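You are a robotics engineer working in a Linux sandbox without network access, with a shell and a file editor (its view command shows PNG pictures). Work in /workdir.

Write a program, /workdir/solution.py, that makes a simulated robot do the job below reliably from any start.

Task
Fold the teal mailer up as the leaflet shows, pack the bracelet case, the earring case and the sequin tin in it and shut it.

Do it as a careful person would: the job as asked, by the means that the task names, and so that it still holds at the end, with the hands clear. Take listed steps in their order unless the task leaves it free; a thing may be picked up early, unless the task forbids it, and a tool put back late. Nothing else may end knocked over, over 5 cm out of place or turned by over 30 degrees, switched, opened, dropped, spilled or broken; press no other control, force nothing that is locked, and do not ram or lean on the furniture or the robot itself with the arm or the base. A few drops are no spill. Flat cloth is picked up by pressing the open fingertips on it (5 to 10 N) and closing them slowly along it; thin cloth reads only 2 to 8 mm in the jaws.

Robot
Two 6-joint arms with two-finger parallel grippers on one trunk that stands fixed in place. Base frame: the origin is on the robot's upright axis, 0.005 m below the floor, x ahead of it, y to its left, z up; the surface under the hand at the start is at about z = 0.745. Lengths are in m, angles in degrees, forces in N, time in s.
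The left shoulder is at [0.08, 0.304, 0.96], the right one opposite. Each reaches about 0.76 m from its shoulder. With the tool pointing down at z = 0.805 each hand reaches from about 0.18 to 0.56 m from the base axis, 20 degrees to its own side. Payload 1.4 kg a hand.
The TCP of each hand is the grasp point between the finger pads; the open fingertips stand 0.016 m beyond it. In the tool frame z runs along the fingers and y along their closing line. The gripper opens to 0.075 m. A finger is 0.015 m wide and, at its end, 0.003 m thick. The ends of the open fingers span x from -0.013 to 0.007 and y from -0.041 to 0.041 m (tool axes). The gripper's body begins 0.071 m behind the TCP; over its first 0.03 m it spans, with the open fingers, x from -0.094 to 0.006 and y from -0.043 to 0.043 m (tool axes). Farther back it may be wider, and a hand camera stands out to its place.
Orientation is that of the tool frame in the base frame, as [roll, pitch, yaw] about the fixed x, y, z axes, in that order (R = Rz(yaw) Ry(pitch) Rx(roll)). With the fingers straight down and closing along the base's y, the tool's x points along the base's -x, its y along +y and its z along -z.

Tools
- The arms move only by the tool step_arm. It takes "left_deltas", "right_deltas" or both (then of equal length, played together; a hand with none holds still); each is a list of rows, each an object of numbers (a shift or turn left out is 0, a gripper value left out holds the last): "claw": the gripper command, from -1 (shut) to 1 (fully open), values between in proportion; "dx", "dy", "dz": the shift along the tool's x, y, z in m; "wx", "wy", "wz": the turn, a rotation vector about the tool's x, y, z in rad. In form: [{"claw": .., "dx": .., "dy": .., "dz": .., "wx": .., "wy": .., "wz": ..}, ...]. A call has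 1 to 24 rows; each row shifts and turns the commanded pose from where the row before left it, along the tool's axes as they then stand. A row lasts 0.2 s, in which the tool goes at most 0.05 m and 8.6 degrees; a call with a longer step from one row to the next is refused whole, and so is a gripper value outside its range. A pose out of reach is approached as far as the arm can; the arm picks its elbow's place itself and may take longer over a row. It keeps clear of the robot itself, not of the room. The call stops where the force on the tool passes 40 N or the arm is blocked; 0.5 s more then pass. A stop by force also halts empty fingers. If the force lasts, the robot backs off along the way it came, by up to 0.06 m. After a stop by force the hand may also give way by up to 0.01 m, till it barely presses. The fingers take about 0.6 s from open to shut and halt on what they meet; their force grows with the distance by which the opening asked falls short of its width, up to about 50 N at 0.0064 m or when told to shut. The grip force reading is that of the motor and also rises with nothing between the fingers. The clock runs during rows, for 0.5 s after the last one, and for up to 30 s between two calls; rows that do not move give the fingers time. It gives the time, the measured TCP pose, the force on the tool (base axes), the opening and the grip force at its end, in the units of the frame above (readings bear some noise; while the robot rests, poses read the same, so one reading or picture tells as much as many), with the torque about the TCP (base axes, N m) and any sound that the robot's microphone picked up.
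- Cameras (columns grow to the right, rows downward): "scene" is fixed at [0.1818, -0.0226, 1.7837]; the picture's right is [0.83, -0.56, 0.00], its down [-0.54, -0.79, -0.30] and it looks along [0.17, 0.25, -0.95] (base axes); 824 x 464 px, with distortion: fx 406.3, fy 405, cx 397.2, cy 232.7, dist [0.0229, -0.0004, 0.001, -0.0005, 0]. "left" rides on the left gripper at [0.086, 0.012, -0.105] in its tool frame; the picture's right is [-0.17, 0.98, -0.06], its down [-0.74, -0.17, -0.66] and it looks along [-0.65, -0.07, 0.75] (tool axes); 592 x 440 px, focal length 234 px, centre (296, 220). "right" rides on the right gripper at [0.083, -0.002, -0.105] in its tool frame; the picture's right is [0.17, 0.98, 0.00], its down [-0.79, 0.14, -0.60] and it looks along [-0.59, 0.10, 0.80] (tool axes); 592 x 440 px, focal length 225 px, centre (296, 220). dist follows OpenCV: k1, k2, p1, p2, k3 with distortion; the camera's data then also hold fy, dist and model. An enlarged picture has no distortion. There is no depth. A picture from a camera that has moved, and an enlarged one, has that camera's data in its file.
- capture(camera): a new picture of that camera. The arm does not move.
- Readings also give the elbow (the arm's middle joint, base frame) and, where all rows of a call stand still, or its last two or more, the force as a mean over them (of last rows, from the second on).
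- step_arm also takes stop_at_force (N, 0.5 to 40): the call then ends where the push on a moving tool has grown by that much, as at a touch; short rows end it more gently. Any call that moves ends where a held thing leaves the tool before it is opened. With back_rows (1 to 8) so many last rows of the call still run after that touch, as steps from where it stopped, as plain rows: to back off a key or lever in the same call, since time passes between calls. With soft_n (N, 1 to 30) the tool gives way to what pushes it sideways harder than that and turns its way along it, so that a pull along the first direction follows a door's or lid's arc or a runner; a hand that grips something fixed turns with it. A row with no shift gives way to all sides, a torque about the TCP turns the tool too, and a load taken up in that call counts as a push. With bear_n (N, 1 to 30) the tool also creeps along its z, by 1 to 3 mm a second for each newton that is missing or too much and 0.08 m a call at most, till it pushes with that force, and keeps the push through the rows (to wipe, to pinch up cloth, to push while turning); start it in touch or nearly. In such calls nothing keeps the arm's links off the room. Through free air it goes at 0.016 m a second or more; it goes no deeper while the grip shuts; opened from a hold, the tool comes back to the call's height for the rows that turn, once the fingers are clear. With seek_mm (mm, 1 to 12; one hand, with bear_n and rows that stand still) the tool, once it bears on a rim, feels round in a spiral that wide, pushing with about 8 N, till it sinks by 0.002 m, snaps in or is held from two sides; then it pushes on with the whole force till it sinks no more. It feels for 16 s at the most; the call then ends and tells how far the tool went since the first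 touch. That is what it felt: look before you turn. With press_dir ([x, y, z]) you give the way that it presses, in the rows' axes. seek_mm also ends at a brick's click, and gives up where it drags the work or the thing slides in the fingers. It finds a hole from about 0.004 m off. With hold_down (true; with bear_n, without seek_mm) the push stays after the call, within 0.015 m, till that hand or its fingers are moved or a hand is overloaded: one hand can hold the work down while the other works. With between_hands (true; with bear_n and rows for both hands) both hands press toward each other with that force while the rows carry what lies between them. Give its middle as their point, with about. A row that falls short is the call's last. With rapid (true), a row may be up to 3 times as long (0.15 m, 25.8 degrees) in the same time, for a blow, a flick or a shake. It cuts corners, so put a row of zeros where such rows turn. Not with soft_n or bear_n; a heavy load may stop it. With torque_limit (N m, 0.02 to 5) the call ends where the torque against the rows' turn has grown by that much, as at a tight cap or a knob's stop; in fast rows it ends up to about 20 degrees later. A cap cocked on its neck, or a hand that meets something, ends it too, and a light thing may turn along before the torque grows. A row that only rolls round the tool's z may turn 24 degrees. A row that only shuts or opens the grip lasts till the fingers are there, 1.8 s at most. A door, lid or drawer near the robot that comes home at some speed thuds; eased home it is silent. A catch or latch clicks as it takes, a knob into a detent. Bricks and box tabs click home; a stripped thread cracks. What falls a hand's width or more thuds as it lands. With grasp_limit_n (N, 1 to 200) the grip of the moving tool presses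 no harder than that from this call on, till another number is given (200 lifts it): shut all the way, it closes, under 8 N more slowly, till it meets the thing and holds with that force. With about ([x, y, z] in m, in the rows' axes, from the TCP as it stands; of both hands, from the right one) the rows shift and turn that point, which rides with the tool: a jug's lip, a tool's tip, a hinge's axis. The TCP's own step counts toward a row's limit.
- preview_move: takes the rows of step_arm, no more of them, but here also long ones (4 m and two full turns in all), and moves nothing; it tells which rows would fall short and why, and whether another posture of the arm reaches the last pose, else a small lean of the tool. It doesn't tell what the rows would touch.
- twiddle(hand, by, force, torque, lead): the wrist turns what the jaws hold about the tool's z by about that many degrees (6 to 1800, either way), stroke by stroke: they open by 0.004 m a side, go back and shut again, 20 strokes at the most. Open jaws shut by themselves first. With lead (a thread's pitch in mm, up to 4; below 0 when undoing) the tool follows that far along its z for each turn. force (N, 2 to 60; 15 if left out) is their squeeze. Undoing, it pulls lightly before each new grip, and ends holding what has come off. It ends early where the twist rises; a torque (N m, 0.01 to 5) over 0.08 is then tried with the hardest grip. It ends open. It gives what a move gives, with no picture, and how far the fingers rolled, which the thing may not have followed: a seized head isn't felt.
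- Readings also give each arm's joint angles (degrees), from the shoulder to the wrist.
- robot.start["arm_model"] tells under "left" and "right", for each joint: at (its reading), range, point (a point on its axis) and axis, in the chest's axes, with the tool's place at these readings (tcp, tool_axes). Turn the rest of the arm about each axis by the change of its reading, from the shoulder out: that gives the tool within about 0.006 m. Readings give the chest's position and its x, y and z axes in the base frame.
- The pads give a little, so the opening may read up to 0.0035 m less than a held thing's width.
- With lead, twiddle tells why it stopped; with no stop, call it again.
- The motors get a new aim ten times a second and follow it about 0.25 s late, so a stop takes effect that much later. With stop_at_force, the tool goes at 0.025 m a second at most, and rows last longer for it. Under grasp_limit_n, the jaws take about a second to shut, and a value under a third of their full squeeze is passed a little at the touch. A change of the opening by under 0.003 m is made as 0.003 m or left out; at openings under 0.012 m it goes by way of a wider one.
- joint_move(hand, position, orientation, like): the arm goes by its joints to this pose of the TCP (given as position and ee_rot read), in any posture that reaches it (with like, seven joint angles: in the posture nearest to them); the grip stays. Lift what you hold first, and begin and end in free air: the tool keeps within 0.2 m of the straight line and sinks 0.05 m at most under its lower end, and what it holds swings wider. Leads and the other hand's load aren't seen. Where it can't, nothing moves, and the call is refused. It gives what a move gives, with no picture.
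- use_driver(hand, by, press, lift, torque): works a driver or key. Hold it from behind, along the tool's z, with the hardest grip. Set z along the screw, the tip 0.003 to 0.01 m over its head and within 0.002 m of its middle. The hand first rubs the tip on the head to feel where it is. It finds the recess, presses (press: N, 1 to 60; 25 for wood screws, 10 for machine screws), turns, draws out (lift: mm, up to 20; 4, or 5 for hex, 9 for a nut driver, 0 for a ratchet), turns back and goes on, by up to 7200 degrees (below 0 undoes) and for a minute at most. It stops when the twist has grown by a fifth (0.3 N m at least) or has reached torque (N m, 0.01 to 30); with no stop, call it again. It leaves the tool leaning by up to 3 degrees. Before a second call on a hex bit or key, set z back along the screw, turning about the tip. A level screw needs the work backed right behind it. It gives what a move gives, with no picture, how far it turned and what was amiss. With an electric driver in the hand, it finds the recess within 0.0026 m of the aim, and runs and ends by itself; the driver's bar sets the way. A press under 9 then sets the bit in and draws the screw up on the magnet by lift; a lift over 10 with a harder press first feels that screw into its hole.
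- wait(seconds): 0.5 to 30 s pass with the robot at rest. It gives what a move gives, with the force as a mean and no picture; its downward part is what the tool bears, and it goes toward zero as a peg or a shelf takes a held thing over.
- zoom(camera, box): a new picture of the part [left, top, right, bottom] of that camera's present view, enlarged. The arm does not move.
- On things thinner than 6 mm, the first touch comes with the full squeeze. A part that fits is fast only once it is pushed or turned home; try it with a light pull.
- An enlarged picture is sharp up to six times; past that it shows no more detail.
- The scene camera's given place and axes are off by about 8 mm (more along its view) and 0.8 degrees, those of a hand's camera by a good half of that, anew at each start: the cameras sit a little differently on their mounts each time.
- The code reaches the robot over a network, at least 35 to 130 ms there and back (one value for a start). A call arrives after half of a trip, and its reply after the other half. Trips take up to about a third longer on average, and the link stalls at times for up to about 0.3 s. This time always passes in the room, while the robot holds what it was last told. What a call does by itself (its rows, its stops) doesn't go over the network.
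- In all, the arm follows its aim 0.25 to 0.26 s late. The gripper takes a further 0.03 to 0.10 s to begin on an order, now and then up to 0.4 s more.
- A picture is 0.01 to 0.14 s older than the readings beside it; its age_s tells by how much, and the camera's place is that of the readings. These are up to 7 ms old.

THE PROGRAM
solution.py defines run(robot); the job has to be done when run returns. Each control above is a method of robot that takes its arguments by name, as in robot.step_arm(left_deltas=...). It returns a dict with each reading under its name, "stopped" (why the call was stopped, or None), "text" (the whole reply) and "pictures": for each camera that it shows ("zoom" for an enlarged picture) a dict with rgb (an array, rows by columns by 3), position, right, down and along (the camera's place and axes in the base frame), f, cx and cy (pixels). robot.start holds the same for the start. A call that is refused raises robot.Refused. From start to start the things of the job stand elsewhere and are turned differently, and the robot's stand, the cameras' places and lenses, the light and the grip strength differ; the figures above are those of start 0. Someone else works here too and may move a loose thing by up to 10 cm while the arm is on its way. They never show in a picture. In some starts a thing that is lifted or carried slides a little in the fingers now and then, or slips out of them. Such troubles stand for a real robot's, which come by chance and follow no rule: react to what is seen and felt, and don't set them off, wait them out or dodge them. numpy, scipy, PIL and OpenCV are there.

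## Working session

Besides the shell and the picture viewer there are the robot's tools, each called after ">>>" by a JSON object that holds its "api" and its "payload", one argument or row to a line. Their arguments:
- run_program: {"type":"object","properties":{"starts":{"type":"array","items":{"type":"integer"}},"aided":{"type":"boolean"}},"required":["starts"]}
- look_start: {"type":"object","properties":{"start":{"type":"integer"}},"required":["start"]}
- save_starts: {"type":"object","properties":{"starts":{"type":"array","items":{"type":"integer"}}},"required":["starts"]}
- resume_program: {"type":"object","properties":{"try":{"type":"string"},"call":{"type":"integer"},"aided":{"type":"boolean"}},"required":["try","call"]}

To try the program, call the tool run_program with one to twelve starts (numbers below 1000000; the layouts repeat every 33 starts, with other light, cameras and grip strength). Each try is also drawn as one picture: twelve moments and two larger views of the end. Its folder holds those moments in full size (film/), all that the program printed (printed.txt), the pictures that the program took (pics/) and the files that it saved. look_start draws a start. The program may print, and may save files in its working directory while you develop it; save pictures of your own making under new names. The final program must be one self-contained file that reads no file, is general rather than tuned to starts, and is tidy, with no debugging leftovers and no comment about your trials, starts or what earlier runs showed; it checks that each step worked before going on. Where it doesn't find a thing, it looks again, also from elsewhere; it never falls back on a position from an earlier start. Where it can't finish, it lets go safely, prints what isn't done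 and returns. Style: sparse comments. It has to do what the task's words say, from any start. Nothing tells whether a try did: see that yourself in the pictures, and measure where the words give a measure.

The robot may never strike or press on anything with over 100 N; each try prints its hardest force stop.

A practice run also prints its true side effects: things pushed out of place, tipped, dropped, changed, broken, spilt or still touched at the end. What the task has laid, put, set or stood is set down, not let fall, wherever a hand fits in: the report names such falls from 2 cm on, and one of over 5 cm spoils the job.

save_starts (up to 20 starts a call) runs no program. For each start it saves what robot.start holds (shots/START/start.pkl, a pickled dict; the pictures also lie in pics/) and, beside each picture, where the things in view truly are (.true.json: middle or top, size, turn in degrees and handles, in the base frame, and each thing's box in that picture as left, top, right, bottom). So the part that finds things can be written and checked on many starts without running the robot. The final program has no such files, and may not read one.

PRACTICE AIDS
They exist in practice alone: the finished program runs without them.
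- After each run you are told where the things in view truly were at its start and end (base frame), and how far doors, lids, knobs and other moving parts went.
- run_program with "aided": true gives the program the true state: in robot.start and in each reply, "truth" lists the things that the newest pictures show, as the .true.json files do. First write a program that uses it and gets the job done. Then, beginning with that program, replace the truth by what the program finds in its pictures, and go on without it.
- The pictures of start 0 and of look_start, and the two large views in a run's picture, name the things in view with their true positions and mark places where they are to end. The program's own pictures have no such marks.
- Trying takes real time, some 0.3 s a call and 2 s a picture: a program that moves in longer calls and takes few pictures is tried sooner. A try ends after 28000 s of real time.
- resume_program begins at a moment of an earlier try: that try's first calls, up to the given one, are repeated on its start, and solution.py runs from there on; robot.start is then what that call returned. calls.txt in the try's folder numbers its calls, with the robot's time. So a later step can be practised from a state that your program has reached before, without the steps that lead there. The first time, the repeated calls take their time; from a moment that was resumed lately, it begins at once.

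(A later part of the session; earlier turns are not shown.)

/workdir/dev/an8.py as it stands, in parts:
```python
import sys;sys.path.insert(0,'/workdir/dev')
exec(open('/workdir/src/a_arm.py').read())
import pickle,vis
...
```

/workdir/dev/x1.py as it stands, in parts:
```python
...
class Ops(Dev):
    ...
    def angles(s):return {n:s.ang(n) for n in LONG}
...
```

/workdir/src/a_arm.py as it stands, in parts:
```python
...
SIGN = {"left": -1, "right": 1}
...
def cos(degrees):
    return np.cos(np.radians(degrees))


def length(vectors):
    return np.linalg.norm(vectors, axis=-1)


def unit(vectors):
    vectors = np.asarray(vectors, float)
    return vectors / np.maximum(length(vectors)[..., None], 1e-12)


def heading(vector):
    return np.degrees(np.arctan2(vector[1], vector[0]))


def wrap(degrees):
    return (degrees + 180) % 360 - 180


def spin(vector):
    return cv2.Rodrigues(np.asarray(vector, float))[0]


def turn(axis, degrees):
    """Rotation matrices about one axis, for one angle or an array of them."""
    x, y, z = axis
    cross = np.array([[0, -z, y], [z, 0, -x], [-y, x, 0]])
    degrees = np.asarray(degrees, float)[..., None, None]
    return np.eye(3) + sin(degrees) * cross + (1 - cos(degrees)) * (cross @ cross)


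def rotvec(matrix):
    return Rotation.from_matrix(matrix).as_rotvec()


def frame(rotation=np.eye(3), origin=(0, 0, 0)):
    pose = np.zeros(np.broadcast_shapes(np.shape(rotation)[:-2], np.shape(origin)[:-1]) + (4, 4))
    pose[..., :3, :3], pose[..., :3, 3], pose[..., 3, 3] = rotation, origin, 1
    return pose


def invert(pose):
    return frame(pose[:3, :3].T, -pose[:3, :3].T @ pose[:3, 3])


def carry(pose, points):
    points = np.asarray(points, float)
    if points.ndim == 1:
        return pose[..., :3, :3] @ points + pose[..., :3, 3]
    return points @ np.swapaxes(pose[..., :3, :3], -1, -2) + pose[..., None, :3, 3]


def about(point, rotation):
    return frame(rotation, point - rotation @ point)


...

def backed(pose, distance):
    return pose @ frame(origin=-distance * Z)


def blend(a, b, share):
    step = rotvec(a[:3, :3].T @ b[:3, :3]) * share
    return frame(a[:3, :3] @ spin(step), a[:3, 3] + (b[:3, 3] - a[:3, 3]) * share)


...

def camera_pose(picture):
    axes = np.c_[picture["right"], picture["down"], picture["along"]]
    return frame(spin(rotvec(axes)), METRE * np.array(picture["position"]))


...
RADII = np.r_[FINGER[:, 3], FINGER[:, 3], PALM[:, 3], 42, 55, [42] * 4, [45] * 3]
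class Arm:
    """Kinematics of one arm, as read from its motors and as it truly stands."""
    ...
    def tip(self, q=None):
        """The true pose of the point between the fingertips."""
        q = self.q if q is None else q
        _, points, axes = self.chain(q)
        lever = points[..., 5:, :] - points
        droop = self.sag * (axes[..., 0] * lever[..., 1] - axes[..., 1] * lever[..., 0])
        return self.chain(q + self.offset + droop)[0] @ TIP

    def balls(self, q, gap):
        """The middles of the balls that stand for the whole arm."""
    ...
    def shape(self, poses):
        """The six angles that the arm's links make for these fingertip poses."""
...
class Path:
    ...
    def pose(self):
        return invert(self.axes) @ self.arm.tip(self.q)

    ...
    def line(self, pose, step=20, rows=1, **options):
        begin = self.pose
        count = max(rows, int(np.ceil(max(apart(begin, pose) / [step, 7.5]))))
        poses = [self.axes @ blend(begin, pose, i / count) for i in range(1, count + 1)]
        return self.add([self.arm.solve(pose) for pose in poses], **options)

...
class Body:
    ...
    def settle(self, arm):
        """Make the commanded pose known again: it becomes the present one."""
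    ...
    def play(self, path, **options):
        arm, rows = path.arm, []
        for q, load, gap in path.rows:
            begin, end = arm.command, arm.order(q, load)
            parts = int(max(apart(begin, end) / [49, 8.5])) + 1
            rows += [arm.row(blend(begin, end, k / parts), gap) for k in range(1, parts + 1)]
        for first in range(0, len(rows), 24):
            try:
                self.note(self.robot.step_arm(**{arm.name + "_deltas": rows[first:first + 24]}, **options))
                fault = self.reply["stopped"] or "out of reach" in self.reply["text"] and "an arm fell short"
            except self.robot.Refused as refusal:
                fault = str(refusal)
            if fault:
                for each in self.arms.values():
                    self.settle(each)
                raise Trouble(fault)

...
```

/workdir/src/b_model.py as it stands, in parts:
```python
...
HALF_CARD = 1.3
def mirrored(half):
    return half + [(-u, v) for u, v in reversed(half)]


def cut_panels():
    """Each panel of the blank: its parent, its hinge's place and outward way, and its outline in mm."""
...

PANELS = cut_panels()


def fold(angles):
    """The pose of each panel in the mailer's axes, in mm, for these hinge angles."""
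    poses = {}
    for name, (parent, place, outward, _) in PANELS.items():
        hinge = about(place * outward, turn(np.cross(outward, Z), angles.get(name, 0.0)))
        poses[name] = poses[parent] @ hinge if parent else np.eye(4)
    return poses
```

View /workdir/dev/a.png

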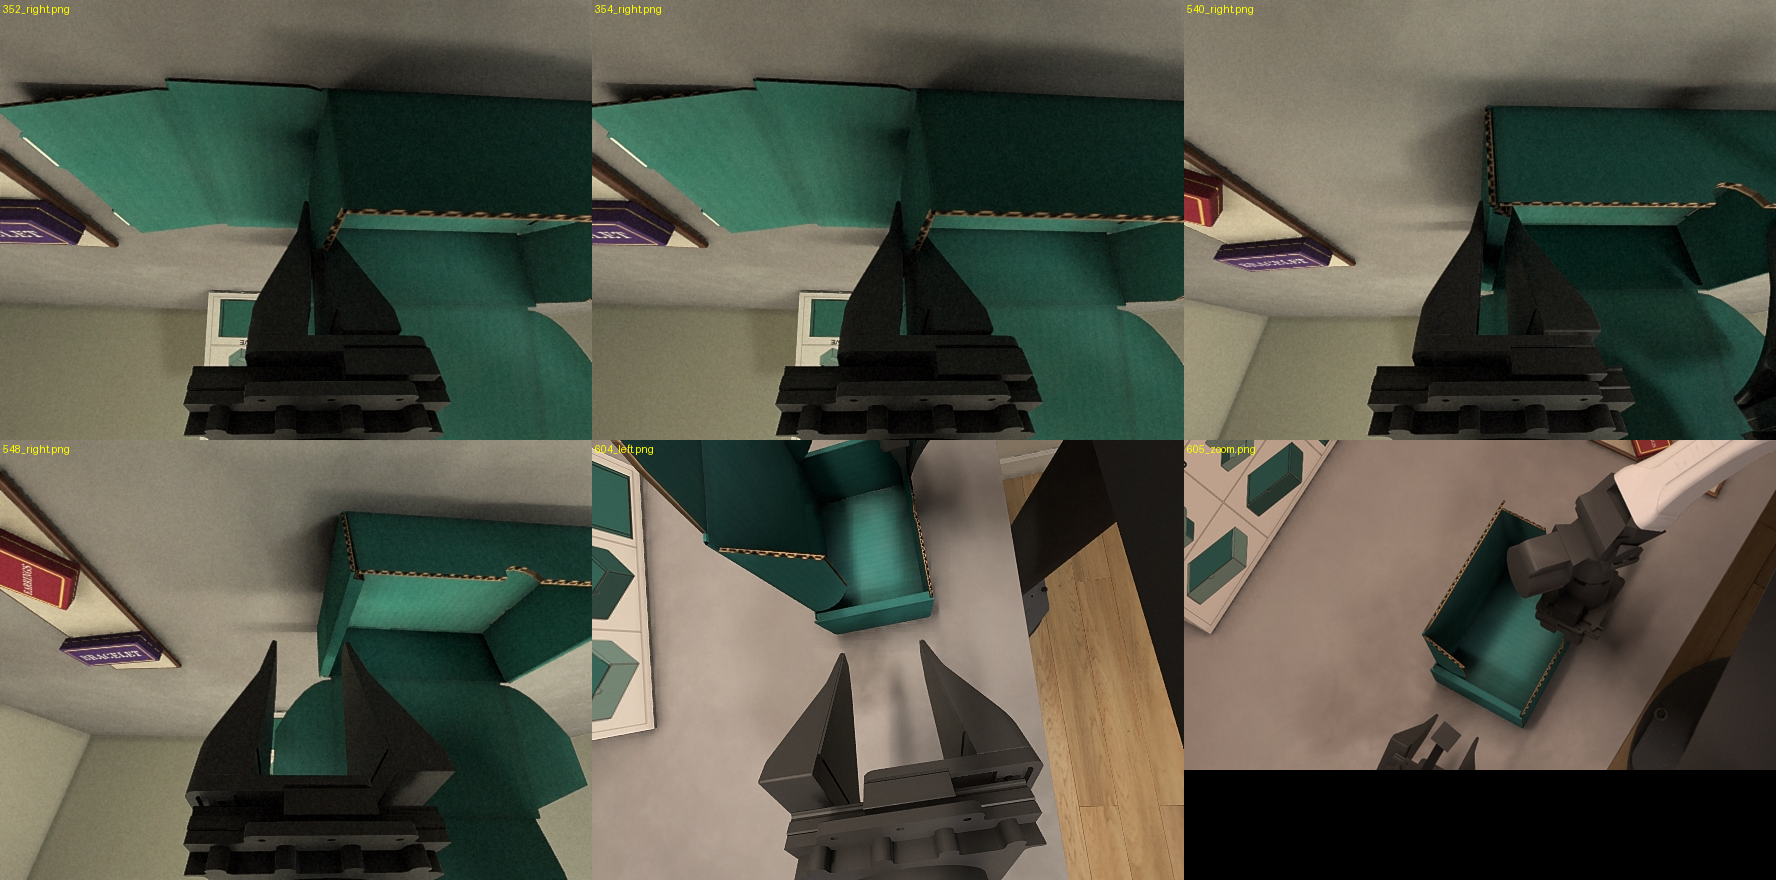

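```bash
cd /workdir && python3 - <<'E'
s=open('src/b_model.py').read()
i=s.index('PANELS = cut_panels()')
s=s[:i]+'''PANELS = cut_panels()
NAMES = list(PANELS)
HINGES = NAMES[1:]


def draw_blank():
    """A map of the flat blank that gives each panel's index, at two cells a mm."""
    cells = np.full((1280, 1280), -1, np.int16)
    for index, (*_, outline) in enumerate(PANELS.values()):
        cv2.fillPoly(cells, [np.int32(np.round(2 * np.array(outline) + 640))], index)
    return cells


BLANK = draw_blank()


def panel_at(points):
    cells = np.clip(2 * points[..., :2] + 640.5, 0, 1279).astype(int)
    return BLANK[cells[..., 1], cells[..., 0]]


def trace_edges(spacing=5):
    """Points along the panels' outlines, their outward directions and their panels."""
    points, outward, owners = [], [], []
    for index, (*_, outline) in enumerate(PANELS.values()):
        corners = np.c_[outline, np.zeros(len(outline))]
        for a, b in zip(corners, np.roll(corners, -1, 0)):
            count = int(length(b - a) / spacing)
            points += [a + (b - a) * (i + 0.5) / count for i in range(count)]
            outward += [np.cross(unit(b - a), Z)] * count
            owners += [index] * count
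    return np.array(points), np.array(outward), np.array(owners)


def lineage(name):
    return [name] + lineage(PANELS[name][0]) if name else []


EDGE, EDGE_OUT, EDGE_PANEL = trace_edges()
EDGE_NEIGHBOUR = panel_at(EDGE + EDGE_OUT)
HANGS_ON = np.array([[hinge in lineage(name) for hinge in HINGES] for name in NAMES])
SKIN = np.vstack([(EDGE - EDGE_OUT)[::4], np.mgrid[-220:221:20, -115:300:20, :1].reshape(3, -1).T])
SKIN = SKIN[panel_at(SKIN) >= 0]


def fold(angles):
    """The pose of each panel in the mailer's axes for these hinge angles."""
    poses = {}
    for name, (parent, place, outward, _) in PANELS.items():
        hinge = about(place * outward, turn(np.cross(outward, Z), angles.get(name, 0.0)))
        poses[name] = poses[parent] @ hinge if parent else np.eye(4)
    return np.array(list(poses.values()))


def each(matrices, vectors):
    return (matrices[:, :3, :3] @ vectors[..., None])[..., 0]


def skin(angles):
    """Points all over the folded card."""
    poses = fold(angles)[panel_at(SKIN)]
    return each(poses, SKIN) + poses[:, :3, 3]


def cast(panels, origin, rays):
    """How far each ray goes till it meets a panel."""
    starts = each(panels.swapaxes(1, 2), origin - panels[:, :3, 3])[:, None]
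    ways = rays @ panels[:, :3, :3]
    distance = -starts[..., 2] / (ways[..., 2] + 1e-9)
    met = panel_at(starts + distance[..., None] * ways) == np.arange(len(panels))[:, None]
    return np.where(met & (distance > 0), distance, np.inf).min(0)
'''
open('src/b_model.py','w').write(s)
a=open('src/a_arm.py').read()
a=a.replace('''def backed(pose, distance):''','''def level(x, y, yaw, z=0.0):
    return frame(turn(Z, yaw), np.stack(np.broadcast_arrays(x, y, z), -1))


def nudge(change):
    """A small change of pose, given as a shift and a turn."""
    return frame(spin(np.radians(change[3:])), change[:3])


def backed(pose, distance):''')
a=a.replace('''def camera_pose(picture):''','''def placed(axes, poses):
    """Poses of a hand, given in axes that may be mirrored."""
    return axes @ poses @ np.diag([1, np.sign(np.linalg.det(axes).sum()), 1, 1])


def camera_pose(picture):''')
a=a.replace("return invert(self.axes) @ self.arm.tip(self.q)","return placed(invert(self.axes), self.arm.tip(self.q))")
a=a.replace("poses = [self.axes @ blend(begin, pose, i / count) for i in range(1, count + 1)]","poses = [placed(self.axes, blend(begin, pose, i / count)) for i in range(1, count + 1)]")
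a=a.replace('''                for each in self.arms.values():
                    self.settle(each)''','''                self.settle(self.left)
                self.settle(self.right)''')
open('src/a_arm.py','w').write(a)
E
cat > src/c_sight.py <<'E'


# ------------------------------------------------------------------- sight

def tint(rgb):
    """Red and blue against green, as logarithms."""
    light = np.log(rgb.astype(np.float32) + 8)
    return light[..., ::2] - light[..., 1:2]


def grey_of(picture):
    colours = tint(picture["rgb"])
    return np.median(colours[(picture["rgb"].max(-1) > 70) & (np.abs(colours[..., 0]) < 0.4)], axis=0)


def pick(image, pixels, outside=0):
    """The image's values at these pixels."""
    grid = np.float32(pixels).reshape(-1, *pixels.shape[-2:])
    values = cv2.remap(image, grid, None, cv2.INTER_LINEAR, borderValue=outside)
    return values.reshape(pixels.shape[:-1] + image.shape[2:])


def project(lens, points):
    """Pixels of points that are given in a camera's axes."""
    x, y = np.moveaxis(np.clip(points[..., :2] / np.maximum(points[..., 2:], 1), -3, 3), -1, 0)
    k1, k2, p1, p2, k3 = np.zeros(5) if lens.get("dist") is None else lens["dist"]
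    square = x * x + y * y
    bulge = 1 + square * (k1 + square * (k2 + square * k3)) + 2 * (p1 * y + p2 * x)
    return np.stack([(x * bulge + p2 * square) * lens["f"] + lens["cx"] - 0.5,
                     (y * bulge + p1 * square) * lens.get("fy", lens["f"]) + lens["cy"] - 0.5], -1)


class View:
    """A picture, the pose of its camera, and how far that pose may be off (mm, degrees)."""

    def __init__(self, picture, pose, doubt, grey, balls):
        self.picture, self.pose, self.doubt = picture, pose, np.repeat(doubt, 3)
        self.rgb = cv2.GaussianBlur(picture["rgb"].astype(np.float32), (0, 0), 0.7)
        self.tint = tint(self.rgb) - np.float32(grey)
        self.teal = np.clip((-self.tint[..., 0] - 0.15) / 0.2, 0, 1)
        self.green = np.maximum(self.rgb[..., 1] - self.rgb[..., 0] * np.float32(np.exp(-grey[0])), 0)
        self.hidden = self.covered(balls)

    def pixels(self, points):
        return project(self.picture, carry(invert(self.pose), points))

    def covered(self, balls):
        """Where these balls stand in the way."""
        rows, columns = self.teal.shape
        y, x = np.mgrid[2:rows:4, 2:columns:4]
        lens = self.picture
        rays = unit(np.stack([x - lens["cx"], y - lens["cy"], 0 * x + lens["f"]], -1))
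        middles, radii = carry(invert(self.pose), balls[:, :3]), balls[:, 3]
        tangent = (middles ** 2).sum(1) - radii ** 2
        apart_from_lens = tangent > 30 ** 2
        met = (rays @ middles[apart_from_lens].T > np.sqrt(tangent[apart_from_lens])).any(-1)
        return cv2.resize(cv2.dilate(np.float32(met), np.ones((3, 3))), (columns, rows))

    def edges(self, box, angles, change, span):
        """For each edge point in sight: how it shifts with each unknown, and how well each shift suits."""
        into = invert(self.pose @ nudge(change))
        panels = into @ box @ fold(angles)
        own = panels[EDGE_PANEL]
        points, outward, normal = each(own, EDGE) + own[:, :3, 3], each(own, EDGE_OUT), own[:, :3, 2]
        facing = -(unit(points) * normal).sum(1)
        points = points + HALF_CARD * normal * np.sign(facing)[:, None]
        pixels = project(self.picture, points)
        rates = np.stack([project(self.picture, points + axis) - pixels for axis in np.eye(3)], 1)
        across = unit((np.cross(normal, outward)[..., None] * rates).sum(1)[:, ::-1] * [1, -1])
        across *= np.sign(((outward[..., None] * rates).sum(1) * across).sum(1))[:, None]
        slope = (rates * across[:, None]).sum(-1)

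        def depth(shift):
            return cast(panels, np.zeros(3), unit(points + shift * unit(slope)))

        lone = np.isinf(depth(3.5)) & np.isinf(depth(7))
        cut = EDGE_NEIGHBOUR < 0
        bent = (normal * panels[EDGE_NEIGHBOUR, :3, 2]).sum(1) < cos(35)
        ends = lone | cut & ((unit(points) * outward).sum(1) < -0.3)
        inside = depth(-2.5)
        keep = ((cut | bent) & (np.abs(facing) > 0.08) & (points[:, 2] > 30) & (inside < np.inf)
                & (depth(0) > length(points) - 6) & (pick(self.hidden, pixels, 1) < 0.5))
        if not keep.any():
            return np.zeros((0, len(HINGES) + 9)), np.zeros((0, 4 * span + 1))

        axes = np.vstack([panels[0, :3, 2], each(panels[1:], np.cross([PANELS[n][2] for n in HINGES], Z))])
        pivots = each(panels, np.array([place * way for _, place, way, _ in PANELS.values()])) + panels[:, :3, 3]
        turning = np.radians((np.cross(axes, points[:, None] - pivots) * slope[:, None]).sum(-1))
        turning[:, 1:] *= HANGS_ON[EDGE_PANEL]
        shifts = np.c_[slope @ panels[0, :3, :2], turning, -slope, np.radians(np.cross(slope, points))]
        return shifts[keep], self.profiles(pixels[keep], across[keep], span, ends[keep, None], lone[keep, None])

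    def profiles(self, pixels, across, span, ends, lone):
        """How much like the card's edge the picture looks, each half pixel along these lines."""
        line = pixels[:, None] + np.arange(-span - 4, span + 4.1, 0.5)[:, None] * across[:, None]
        green, teal, hidden = pick(self.green, line), pick(self.teal, line), pick(self.hidden, line, 1)

        def at(values, shift):
            return values[:, 8 + shift:values.shape[1] - 8 + shift]

        drop = (at(green, -2) - at(green, 2)) / (np.maximum(at(green, -5), at(green, 5)) + 8)
        match = np.where(ends, np.maximum(drop, 0), np.abs(drop)) * at(teal, -5) * (1 - 0.8 * lone * at(teal, 8))
        return np.where(at(hidden, 0) > 0.5, 0.1, np.tanh(match))


def search(shifts, profiles, state, doubt):
    """The change of the unknowns that puts the most edge points on edges."""
    middle, rows = profiles.shape[1] // 2, np.arange(len(profiles))[:, None]
    width = middle // 8 | 1
    merit = np.pad(cv2.blur(cv2.dilate(np.float32(profiles), np.ones((1, width))), (width, 1)), ((0, 0), (1, 1)))
    singles = np.eye(len(state))[:, None] * np.linspace(-3, 3, 61)[:, None]
    places = np.array(list(product(np.linspace(-2.5, 2.5, 15), repeat=3))) @ np.eye(len(state))[:3]
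    step = np.zeros(len(state))
    for moves in [places, *singles[3:3 + len(HINGES)], places / 5]:
        trials = step + moves * doubt
        cells = np.clip(2 * shifts @ trials.T + middle + 1.5, 0, 2 * middle + 2).astype(int)
        step = trials[np.argmax(merit[rows, cells].sum(0) - (((state + trials) / doubt) ** 2).sum(1))]
    return step


def polish(shifts, profiles, state, doubt):
    """The change of the unknowns that brings edge points onto the nearest edges, and the doubt that is left."""
    middle, rows = profiles.shape[1] // 2, np.arange(len(profiles))
    peak = np.argmax((profiles * (1 - 0.4 * np.abs(np.linspace(-1, 1, 2 * middle + 1))))[:, 1:-1], 1) + 1
    before, best, after = (profiles[rows, peak + k] for k in (-1, 0, 1))
    miss = (peak - middle + np.clip((after - before) / np.maximum(4 * best - 2 * before - 2 * after, 1e-3), -1, 1)) / 2
    step = np.zeros(len(state))
    for _ in range(4):
        weight = (best > 0.15) * best / (1 + (middle / 6) ** 2) / (1 + ((miss - shifts @ step) * 8 / middle) ** 2)
        spread = np.linalg.inv(shifts.T * weight @ shifts + np.diag(doubt ** -2.0))
        step = spread @ (shifts.T * weight @ miss - state / doubt ** 2)
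    return step, np.sqrt(np.diag(spread)), np.sum(best > 0.25)


class Fit:
    """The mailer's model laid on the edges in some views. The doubt is that of its x, y, yaw and hinges."""

    def __init__(self, views, box, angles, doubt):
        count = len(doubt)
        doubt = np.concatenate([doubt] + [view.doubt for view in views])
        state = np.zeros(len(doubt))
        for span in (60, 40, 24, 12, 7, 4, 3):
            self.box = box @ level(*state[:3])
            self.angles = {name: angles[name] + change for name, change in zip(HINGES, state[3:])}
            changes = state[count:].reshape(-1, 6)
            self.cameras = [view.pose @ nudge(change) for view, change in zip(views, changes)]
            found = [view.edges(self.box, self.angles, change, span) for view, change in zip(views, changes)]
            shifts = np.vstack([np.c_[own[:, :count], np.kron(which, own[:, count:])]
                                for which, (own, _) in zip(np.eye(len(views)), found)])
            profiles = np.vstack([own for _, own in found])
            if span > 20 and len(profiles):
                state += search(shifts, profiles, state, doubt)
            else:
                step, left, self.matched = polish(shifts, profiles, state, doubt)
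                state += step
        self.doubt, self.share = left[:count], self.matched / max(len(profiles), 1)
E
cat > dev/lib.py <<'E'
import sys,glob,pickle,json,time
sys.path.insert(0,'/workdir/dev')
for _f in sorted(glob.glob('/workdir/src/*.py')):exec(compile(open(_f).read(),_f,'exec'))
np.set_printoptions(suppress=True,precision=1,linewidth=220)
E
cat > dev/t1.py <<'E'
exec(open('/workdir/dev/lib.py').read())
for n,(p,_,_,o) in PANELS.items():assert cv2.contourArea(np.float32(o),True)>0,n
print(len(EDGE),len(SKIN))
L=pickle.load(open('dev/lay.pkl','rb'))
st=pickle.load(open('shots/12/start.pkl','rb'));t=L[12]['teal mailer']
arms={n:Arm(n,st) for n in SIGN}
box=level(t['centre'][0]*1e3+6,t['centre'][1]*1e3-8,t['yaw']+1,t['centre'][2]*1e3+7)
for name,q,T,sd,pic in pickle.load(open('runs/027_start12/calobs.pkl','rb')):
    a=arms[name];q=np.degrees(q);t0=time.time()
    v=View(pic,a.tip(q)@a.eye,(10,3),grey_of(st['pictures'][name]),np.c_[a.balls(q,75),RADII+2])
    f=Fit([v],box,dict.fromkeys(HINGES,0),np.r_[15,15,3,[.01]*16])
    T=T.copy();T[:3,3]*=1e3;M=level(*np.array(t['centre'][:2])*1e3,t['yaw'],t['centre'][2]*1e3)
    d=invert(invert(M)@T)@invert(f.box)@f.cameras[0]
    print(name,f.matched,round(f.share,2),(invert(f.box)@f.cameras[0]-invert(M)@T)[:3,3],np.degrees(rotvec(d[:3,:3])),round(time.time()-t0,2))
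E
python3 dev/t1.py
```

```text
1169 622
left 195 0.94 [-0.  -0.8  0.3] [0.1 0.  0.2] 0.16
left 219 0.92 [0.6 0.1 0.8] [ 0.1 -0.1  0.1] 0.13
left 264 0.92 [ 0.4 -0.2  0.3] [-0.   0.   0.2] 0.14
left 231 0.98 [-0.   0.   0.2] [-0.  -0.2  0.1] 0.12
left 240 0.93 [-0.2 -0.4  0.3] [-0.  -0.1  0.2] 0.14
right 220 0.86 [-0.3 -0.2  0.2] [-0.  -0.1  0.2] 0.13
right 206 0.83 [-1.2 -0.6  0.4] [ 0.  -0.3  0. ] 0.12
right 256 0.86 [-0.6 -0.9  0.5] [ 0.  -0.2  0.1] 0.14
right 208 0.92 [ 0.5 -1.6  0.4] [-0.  -0.3  0. ] 0.11
right 220 0.89 [ 0.3 -1.  -0. ] [ 0.  -0.2  0.1] 0.12
```

```bash
cd /workdir && cat >> src/c_sight.py <<'E'


# -------------------------------------------------------------------- room

CELL = 4
GRID = np.stack(np.meshgrid(np.arange(0, 940, CELL), np.arange(-760, 900, CELL), 0.0, indexing="ij"), -1)[:, :, 0]
MOUNTS = np.array([[60, y, z, 62] for y in (-300, 300) for z in (870, 930, 990)])


def disc(radius):
    return cv2.getStructuringElement(cv2.MORPH_ELLIPSE, (2 * radius + 1,) * 2)


def from_above(view, height):
    """The pixels of a level grid, and which of its cells the robot leaves in sight."""
    cells, lens = GRID + height * Z, view.pose[:3, 3]
    pixels = view.pixels(cells)
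    seen = pick(view.hidden, pixels, 1) < 0.05
    for top in (800, 850):
        x, y, _ = np.moveaxis(cells + (lens - cells) * (top - height) / (lens[2] - height), -1, 0)
        seen &= (x > 150) | (np.abs(y) > 435)
    return pixels, seen


def find_blank(view, height):
    """The rough pose of the flat blank, or None."""
    pixels, seen = from_above(view, height)
    teal = (pick(view.teal, pixels) > 0.5) & (pick(view.tint, pixels)[..., 1] < 0.3)
    votes = np.float32(seen * (2.0 * teal - 1))
    patch = np.stack(np.meshgrid(*[np.arange(-340, 341, CELL)] * 2, 0.0, indexing="ij"), -1)[:, :, 0]
    best, pose = 0.25, None
    for yaw in range(-180, 180, 4):
        card = np.float32(panel_at(patch @ turn(Z, yaw)) >= 0)
        score = cv2.filter2D(votes, -1, 2 * card - cv2.dilate(card, disc(5)), borderType=cv2.BORDER_CONSTANT)
        if score.max() / card.sum() > best:
            best, pose = score.max() / card.sum(), level(*GRID.reshape(-1, 3)[score.argmax(), :2], yaw, height)
    return pose


class Room:
    """The table's front edge and what stands on the table beside the mailer."""

    def __init__(self, views, box, things):
        self.height = box[2, 3]
        colours, contrast = np.full(GRID.shape, np.nan, np.float32), np.full(GRID.shape[:2], np.inf)
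        for view in views:
            pixels, seen = from_above(view, self.height)
            light = np.log(cv2.GaussianBlur(pick(view.rgb, pixels), (0, 0), 0.7) + 8)
            steps = cv2.morphologyEx(light, cv2.MORPH_GRADIENT, disc(1)).max(-1)
            seen = cv2.erode(np.uint8(seen), disc(3)) > 0
            colours[seen], contrast[seen] = np.fmax(colours, light)[seen], np.minimum(contrast, steps)[seen]
        card = cv2.dilate(np.uint8(panel_at(carry(invert(box), GRID)) >= 0), disc(3)) > 0
        colours[card] = np.nan
        self.edge = self.front_edge(colours, box)
        rough = np.uint8((contrast > 0.13) & np.isfinite(contrast) & ~card & (self.depth(GRID) > 16))
        _, labels, stats, _ = cv2.connectedComponentsWithStats(rough)
        self.clutter = (rough > 0) & (stats[labels, cv2.CC_STAT_AREA] > 25)
        cells = GRID[::2, ::2][self.clutter[::2, ::2]]
        low = length(cells[:, None, :2] - np.reshape(things, (-1, 3))[:, :2]).min(1, initial=np.inf) < 110
        points = [cells + z * Z for z in (2, 26)] + [cells[~low][::2] + z * Z for z in range(50, 200, 25)]
        self.obstacles = cKDTree(np.vstack(points) + self.height * Z)

    @staticmethod
    def front_edge(colours, box):
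        """The line x = a + b y across which the colour changes the most steadily."""
        a, b = np.meshgrid(np.arange(100, 420, 3.0), np.arange(-0.4, 0.4, 0.01))
        y = np.arange(-450, 750, 8.0)
        cells = (np.stack(np.broadcast_arrays(y, a[..., None] + b[..., None] * y), -1) - GRID[0, 0, 1::-1]) / CELL
        step = np.abs(pick(colours, cells + [0, 1.5], np.nan) - pick(colours, cells - [0, 1.5], np.nan)).max(-1)
        beyond = np.abs(pick(colours, cells + [0, 9], np.nan) - pick(colours, cells + [0, 2], np.nan)).max(-1)
        score = np.nansum(np.minimum(step, 0.2) - np.minimum(beyond, 0.2) - 0.04, -1)
        score[a + b * box[1, 3] > box[0, 3] - 50] = 0
        best = score.argmax()
        return (a.flat[best], b.flat[best]) if score.max() > 1 else (150.0, 0.0)

    def depth(self, points):
        """How far points lie behind the table's front edge."""
        return points[..., 0] - self.edge[0] - self.edge[1] * points[..., 1]
E
cat > dev/t2.py <<'E'
exec(open('/workdir/dev/lib.py').read())
L=pickle.load(open('dev/lay.pkl','rb'));T=[]
for s in range(33):
    st=pickle.load(open(f'shots/{s}/start.pkl','rb'));t=L[s]['teal mailer'];arms=[Arm(n,st) for n in SIGN];pic=st['pictures']['scene'];t0=time.time()
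    v=View(pic,camera_pose(pic),(8,.8),grey_of(pic),np.vstack([np.c_[a.balls(a.q,75),RADII+14] for a in arms]+[MOUNTS]))
    b=find_blank(v,745);f=Fit([v],b,dict.fromkeys(HINGES,0),np.r_[15,15,3,[.01]*16]);v.pose=f.cameras[0];t1=time.time()
    th=[np.array(L[s][n]['centre'])*1e3 for n in('bracelet case','earring case','sequin tin') if n in L[s]]
    r=Room([v],f.box,th)
    print(s,f.box[:3,3]-np.array(t['centre'])*1e3,round(wrap(heading(f.box[:,0])-t['yaw']),1),f.matched,round(f.share,2),int(r.edge[0]),round(r.edge[1],2),'%.1f %.1f'%(t1-t0,time.time()-t1),end=' | ' if s%2==0 else '\n')
    px,seen=from_above(v,745);im=pick(v.rgb,px);im[~seen]*=.5;im[r.clutter]=(255,0,0);im[np.abs(r.depth(GRID))<3]=(255,255,0)
    T.append(np.uint8(im[::-1,::-1,::-1][5:-15,35:-60]))
T+=[T[0]*0]*3
cv2.imwrite('dev/a.png',np.vstack([np.hstack(T[i*6:i*6+6]) for i in range(6)]))
E
python3 dev/t2.py
```

```text
0 [-7.3  2.8 -1. ] -0.1 210 0.65 150 0.0 0.7 0.4 | 1 [-1.4 -0.7  1. ] 0.3 206 0.81 193 0.03 0.7 0.4
2 [19.1 -0.5 -3. ] 0.3 231 0.81 205 0.1 0.8 0.5 | 3 [-18.6   0.6  -2. ] 0.3 252 0.85 250 0.0 0.7 0.4
4 [-3.6  8.1  1. ] 0.5 275 0.83 301 -0.17 0.7 0.4 | 5 [-1.3 -6.6  8. ] 0.5 255 0.8 229 0.19 0.7 0.4
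6 [-16.8  -9.2  -3. ] -0.4 194 0.77 181 0.01 0.7 0.4 | 7 [ 22.5 -21.   10. ] -0.2 228 0.83 190 0.0 0.7 0.4
8 [3.9 5.9 6. ] 0.8 198 0.82 169 -0.09 0.6 0.4 | 9 [ 1.6 -0.7  2. ] -0.6 249 0.81 208 0.07 0.6 0.4
10 [-0.9  4.1 10. ] 0.2 257 0.78 298 0.06 0.7 0.4 | 11 [1.3 7.6 7. ] 0.2 342 0.8 208 -0.04 0.7 0.4
12 [-16.5  -4.    3. ] -0.3 219 0.83 202 0.08 0.7 0.4 | 13 [-12.7  -3.    4. ] 0.9 282 0.82 310 -0.13 0.8 0.4
14 [-16.4  20.9   6. ] 0.3 212 0.77 130 -0.08 0.8 0.5 | 15 [-8.6 -9.8  2. ] -0.5 270 0.8 244 0.15 0.8 0.4
16 [-24.2   2.    7. ] 0.6 273 0.85 268 0.2 0.9 0.5 | 17 [7.6 8.4 9. ] 0.0 247 0.76 286 0.23 0.8 0.4
18 [-4.9 -3.6  0. ] -0.6 222 0.81 265 -0.08 0.8 0.4 | 19 [-17.7   5.   10. ] -0.5 173 0.88 193 -0.03 0.8 0.4
20 [  0.8 -14.2   4. ] 0.5 270 0.84 178 -0.05 0.8 0.4 | 21 [ 0.1  7.  11. ] -0.2 210 0.83 235 -0.2 0.8 0.4
22 [ 3.7 -5.   4. ] 1.3 220 0.84 256 0.02 0.7 0.4 | 23 [11.  10.4 -1. ] -0.5 263 0.78 163 0.01 0.8 0.4
24 [-9.  18.7  4. ] 0.2 279 0.75 271 0.19 0.9 0.5 | 25 [ 5.9 10.2 -3. ] 0.6 242 0.85 256 -0.13 0.8 0.4
26 [-2.3 -2.3  4. ] 0.9 176 0.79 150 0.0 0.7 0.4 | 27 [-6.  11.7 10. ] 0.8 223 0.83 166 0.32 0.7 0.4
28 [-8.3 -0.2  9. ] -0.4 247 0.78 175 -0.27 0.7 0.4 | 29 [-10.4  -2.4   9. ] 1.3 189 0.8 208 -0.17 0.7 0.4
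30 [-18.8  -7.2   0. ] 1.0 219 0.82 232 -0.26 0.7 0.4 | 31 [-12.    9.1  13. ] -0.5 220 0.83 150 0.0 0.7 0.4
32 [-8.6 -7.8  1. ] 0.4 276 0.85 274 0.26 0.7 0.4 | 
```

View /workdir/dev/a.png

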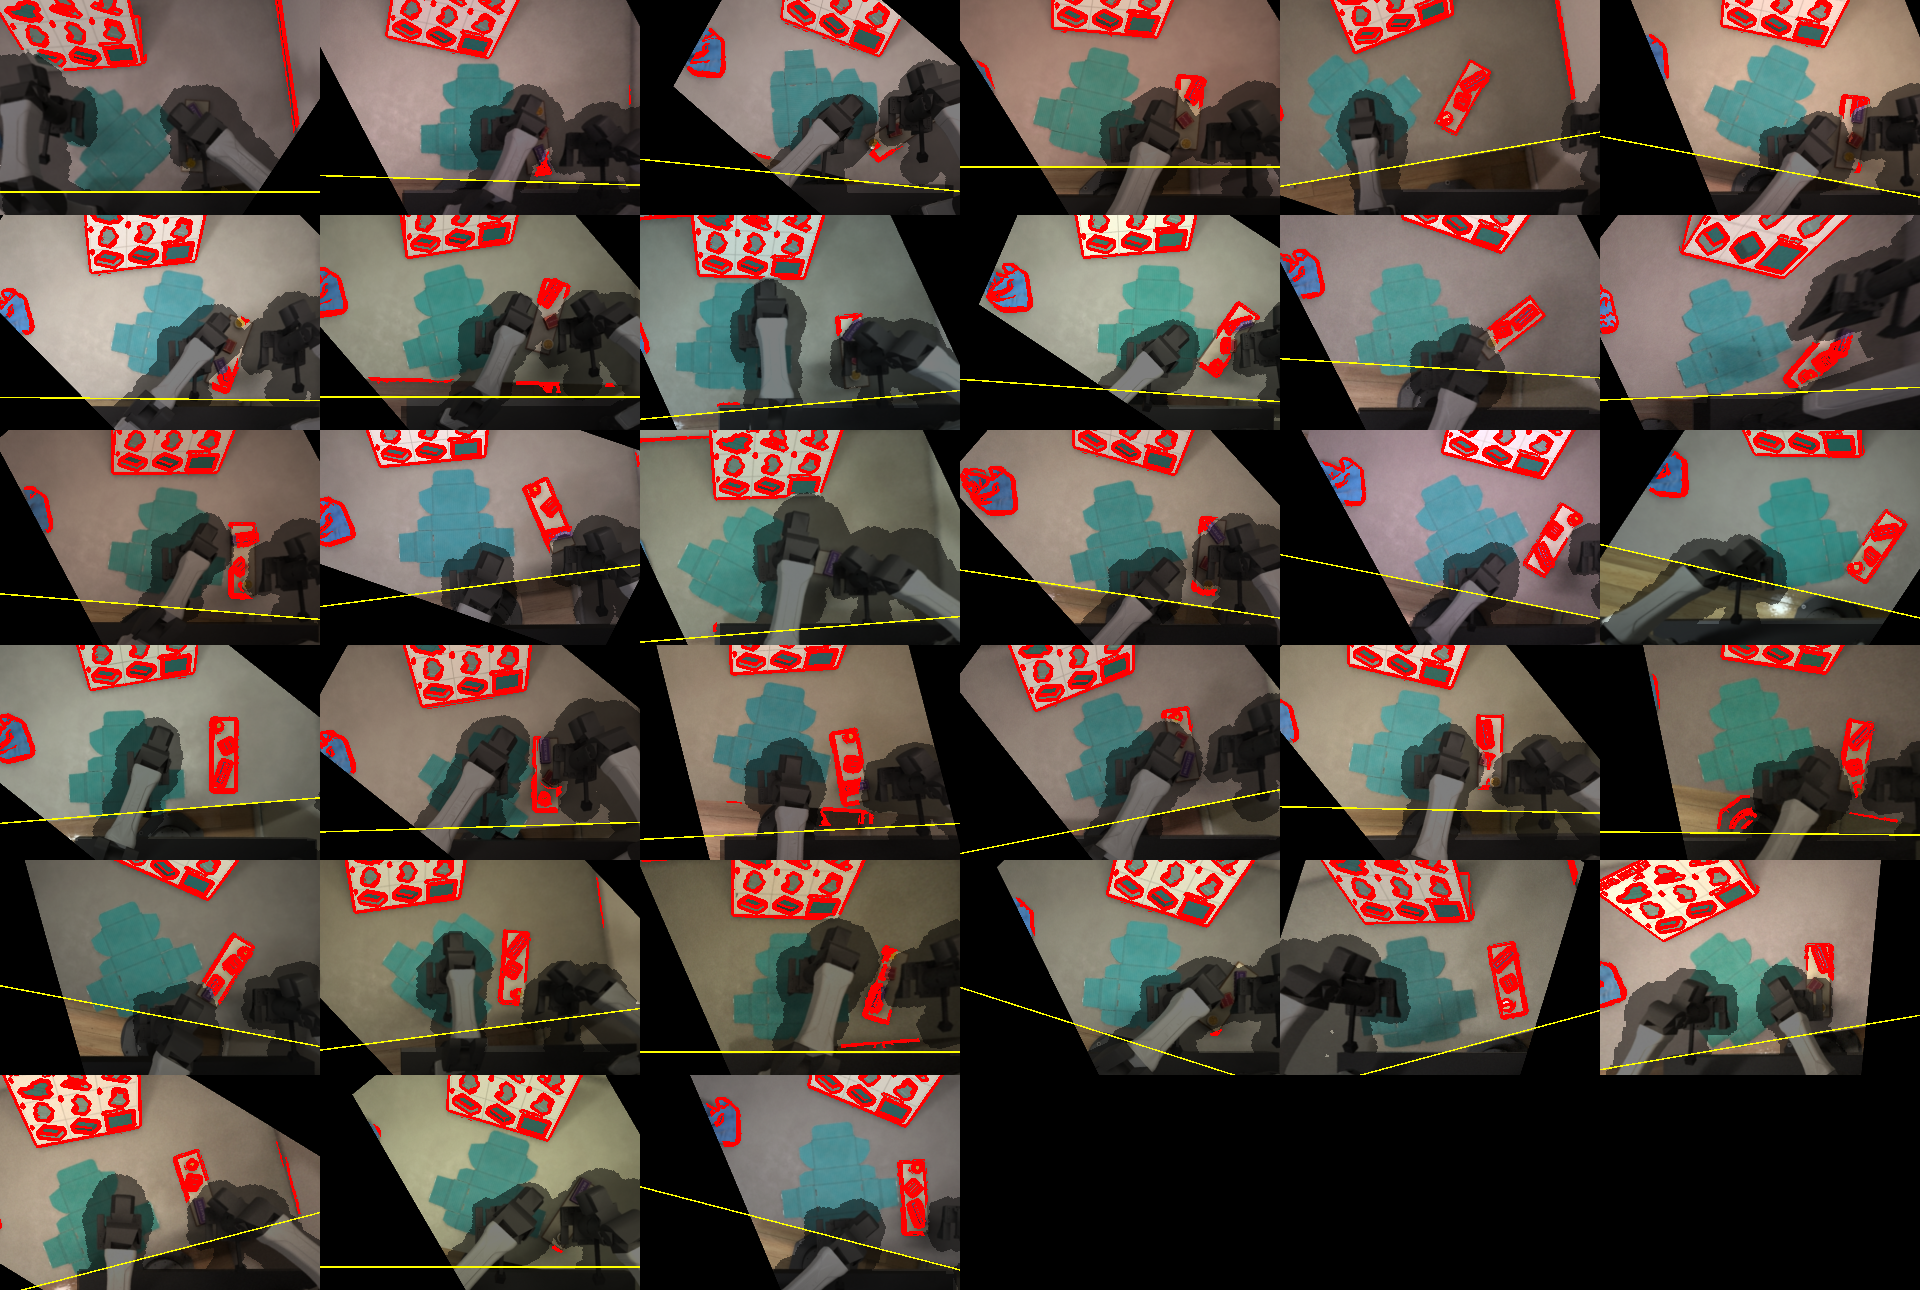

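```bash
cd /workdir && sed -i 's/seen &= (x > 150) | (np.abs(y) > 435)/seen \&= (x > 165) | (np.abs(y) > 445)/' src/c_sight.py && python3 dev/t2.py | tr '|' '\n' | awk '{print $1,$(NF-3),$(NF-2)}' | tr '\n' ';'; cat > dev/t3.py <<'E'
import pickle,json,numpy as np,cv2
T=[];tl=set()
for n,cams,k in(('sequin tin',('scene','left','right'),1),('earring case',('right',),3),('bracelet case',('right',),3)):
  for c in cams:
    for s in range(0,33,k):
        for t in json.load(open(f'shots/{s}/pics/000_{c}.true.json'))['things']:
            if t['name']==n and 'box' in t:
                tl.add(t['tilt']);l,tp,r,b=t['box'];im=cv2.imread(f'shots/{s}/pics/000_{c}.png');h=int(max(r-l,b-tp)*1.4)
                T.append(cv2.resize(cv2.getRectSubPix(im,(h,h),((l+r)/2,(tp+b)/2)),(100,100)))
T+=[T[0]*0]*(-len(T)%16);print(tl)
cv2.imwrite('dev/a.png',np.vstack([np.hstack(T[i:i+16]) for i in range(0,len(T),16)]))
E
python3 dev/t3.py
```

```text
0 150 0.0;1 193 0.03;2 199 0.06;3 250 0.0;4 301 -0.17;5 229 0.18;6 150 0.0;7 190 0.0;8 157 -0.07;9 208 0.07;10 298 0.06;11 157 0.06;12 205 0.07;13 310 -0.13;14 130 -0.08;15 244 0.15;16 268 0.2;17 286 0.23;18 265 -0.08;19 193 -0.03;20 262 0.07;21 235 -0.2;22 256 0.02;23 169 0.01;24 271 0.19;25 256 -0.13;26 150 0.0;27 166 0.32;28 178 -0.27;29 208 -0.17;30 232 -0.26;31 150 0.0;32 274 0.26;{0, 1}awk: cmd. line:1: (FILENAME=- FNR=34) fatal: attempt to access field -3
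```

View /workdir/dev/a.png

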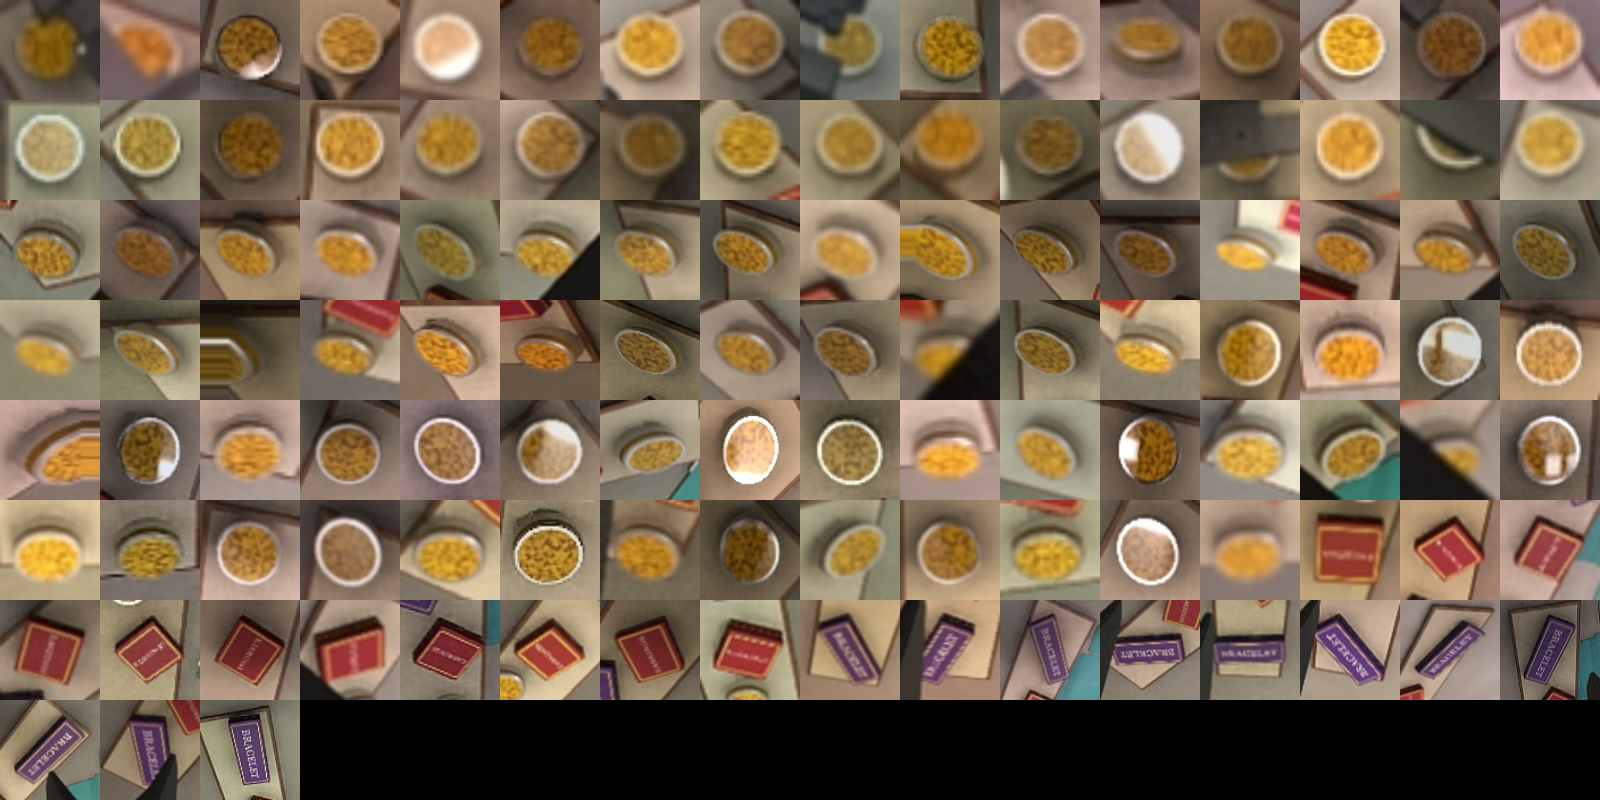

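```bash
cd /workdir && cat >> src/c_sight.py <<'E'


# ------------------------------------------------------------------ things

THICK, BOARD = 17, 9
# Length, width, the turn after which it looks the same, and tint.
THINGS = {
    "bracelet case": (100, 40, 180, (0.27, 0.49)),
    "earring case": (50, 50, 90, (0.86, 0.1)),
    "sequin tin": (44, 44, 15, (0.21, -0.77)),
}
COMPASS = turn(Z, np.arange(0, 360, 15)) @ X


def corners(name):
    """The corners of a thing's coloured part, from the middle of its underside."""
    long, wide, period, _ = THINGS[name]
    if period < 90:
        return (wide / 2 - 2.5) * COMPASS + THICK * Z
    return np.array(list(product((-long / 2, long / 2), (-wide / 2, wide / 2), (0, THICK))))


def find_thing(view, name, height):
    """How badly the best patch of its colour suits its shape (mm), and the pose that this gives."""
    *_, period, colour = THINGS[name]
    along = view.tint @ np.float32(unit(colour))
    mask = np.uint8((along > 0.55 * length(colour)) & (along > cos(22) * length(view.tint)))
    patches, _ = cv2.findContours(cv2.morphologyEx(mask, cv2.MORPH_CLOSE, disc(1)), cv2.RETR_EXTERNAL, 1)
    lens, ways, best = view.picture, COMPASS[:, :2].T, (np.inf, None)
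    for patch in sorted(patches, key=cv2.contourArea)[-6:]:
        x, y = patch.mean((0, 1))
        ray = view.pose[:3, :3] @ [x - lens["cx"], y - lens["cy"], lens["f"]]
        scale = (height + THICK - view.pose[2, 3]) / min(ray[2], -1e-3)
        middle, extent = view.pose[:3, 3] + scale * ray, (patch[:, 0] @ ways).max(0) + 0.4
        if not 400 < cv2.contourArea(patch) * scale ** 2 < 12000 or scale > 4:
            continue

        def misfit(place):
            return scale * ((view.pixels(carry(level(*place, height), corners(name))) @ ways).max(0) - extent)

        guess = min(([*middle[:2], yaw] for yaw in range(0, period, 15)), key=lambda place: length(misfit(place)))
        result = least_squares(misfit, guess, max_nfev=12)
        error = np.sqrt(np.mean(result.fun ** 2))
        if error < best[0]:
            best = error, level(*result.x, height)
    return best
E
cat > dev/t4.py <<'E'
exec(open('/workdir/dev/lib.py').read())
L=pickle.load(open('dev/lay.pkl','rb'));R={}
for s in range(33):
    st=pickle.load(open(f'shots/{s}/start.pkl','rb'))
    for c in('scene','left','right'):
        pic=st['pictures'][c];v=View(pic,camera_pose(pic),(8,.8),grey_of(pic),MOUNTS)
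        vis={t['name']:t for t in json.load(open(f'shots/{s}/pics/000_{c}.true.json'))['things'] if 'box' in t}
        for n in THINGS:
            e,P=find_thing(v,n,750)
            if n not in L[s]:continue
            t=L[s][n];d=np.inf if P is None else length(P[:2,3]-np.array(t['centre'][:2])*1e3);p=THINGS[n][2]
            R.setdefault((n,c),[]).append((s,n in vis,e,d,0 if P is None else (heading(P[:,0])-t['yaw']+p/2)%p-p/2))
for k,r in R.items():
    r=np.array(r);ok=r[:,3]<50
    print(k,'vis',int(r[:,1].sum()),'found',ok.sum(),'err',np.percentile(r[ok,2],[10,50,75,90]),'good',(ok&(r[:,2]<2.5)).sum(),'yaw',np.abs(r[ok&(r[:,2]<2.5),4]).max().round(1),'false',np.sort(r[~ok,2])[:5])
E
python3 dev/t4.py
```

```text
('bracelet case', 'scene') vis 32 found 32 err [2.8 4.4 5.2 6.5] good 2 yaw 0.3 false [inf]Traceback (most recent call last):
  File "/workdir/dev/t4.py", line 15, in <module>
    print(k,'vis',int(r[:,1].sum()),'found',ok.sum(),'err',np.percentile(r[ok,2],[10,50,75,90]),'good',(ok&(r[:,2]<2.5)).sum(),'yaw',np.abs(r[ok&(r[:,2]<2.5),4]).max().round(1),'false',np.sort(r[~ok,2])[:5])
                                                                                                                                     ~~~~~~~~~~~~~~~~~~~~~~~~~~~~~~~~^^
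    return umr_maximum(a, axis, None, out, keepdims, initial, where)
ValueError: zero-size array to reduction operation maximum which has no identity
```

```bash
cd /workdir && sed -i 's/error = np.sqrt(np.mean(result.fun \*\* 2))/error = result.fun.std() + abs(result.fun.mean()) \/ 4; DBG.append((error,result.fun.std(),result.fun.mean()\/scale))/' src/c_sight.py && cat > dev/t4.py <<'E'
exec(open('/workdir/dev/lib.py').read())
L=pickle.load(open('dev/lay.pkl','rb'));R={}
for s in range(33):
    st=pickle.load(open(f'shots/{s}/start.pkl','rb'))
    for c in('scene','right'):
        pic=st['pictures'][c];v=View(pic,camera_pose(pic),(8,.8),grey_of(pic),MOUNTS)
        vis={t['name']:t for t in json.load(open(f'shots/{s}/pics/000_{c}.true.json'))['things'] if 'box' in t}
        for n in THINGS:
            DBG=[(99,0,0)];e,P=find_thing(v,n,750)
            if n not in L[s]:continue
            t=L[s][n];d=np.inf if P is None else length(P[:2,3]-np.array(t['centre'][:2])*1e3);p=THINGS[n][2]
            R.setdefault((n,c),[]).append((s,n in vis,e,d,0 if P is None else (heading(P[:,0])-t['yaw']+p/2)%p-p/2,*min(DBG)[1:]))
for k,r in R.items():
    r=np.array(r);ok=r[:,3]<50
    print(k,'vis',int(r[:,1].sum()),'found',ok.sum(),'err',*np.percentile(r[ok][:,[2,5,6]],[10,50,75,90],axis=0).T,'good',(ok&(r[:,2]<2.5)).sum(),'yaw',np.abs(r[ok&(r[:,2]<2.5),4]).max(initial=0).round(1),'false',np.sort(r[~ok,2])[:5])
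E
python3 dev/t4.py
```

```text
('bracelet case', 'scene') vis 32 found 32 err [1.6 2.4 2.9 4.8] [0.9 1.3 1.7 2.8] [1.2 1.8 2.2 3. ] good 19 yaw 2.6 false [inf]
('earring case', 'scene') vis 30 found 28 err [2.6 4.1 5.1 6.5] [1.6 2.1 2.6 4.7] [1.7 3.3 4.4 5.2] good 2 yaw 3.9 false [inf inf inf inf inf]
('sequin tin', 'scene') vis 32 found 25 err [0.7 1.  1.2 1.4] [0.3 0.5 0.5 0.6] [0.4 1.  1.2 1.5] good 25 yaw 7.4 false [ 3.2 23.   inf  inf  inf]
('bracelet case', 'right') vis 33 found 33 err [1.9 2.9 4.4 6.2] [1.1 1.8 2.3 4.2] [1.1 2.9 4.5 7. ] good 9 yaw 7.5 false []
('earring case', 'right') vis 32 found 31 err [2.4 4.3 4.7 5.2] [1.5 1.9 2.1 2.6] [2.4 6.1 7.3 8. ] good 4 yaw 2.1 false [2.1 inf]
('sequin tin', 'right') vis 33 found 22 err [0.8 1.  1.5 2.2] [0.4 0.5 0.8 1.3] [0.6 1.6 2.  3. ] good 22 yaw 7.4 false [ 0.8 10.2  inf  inf  inf]
```

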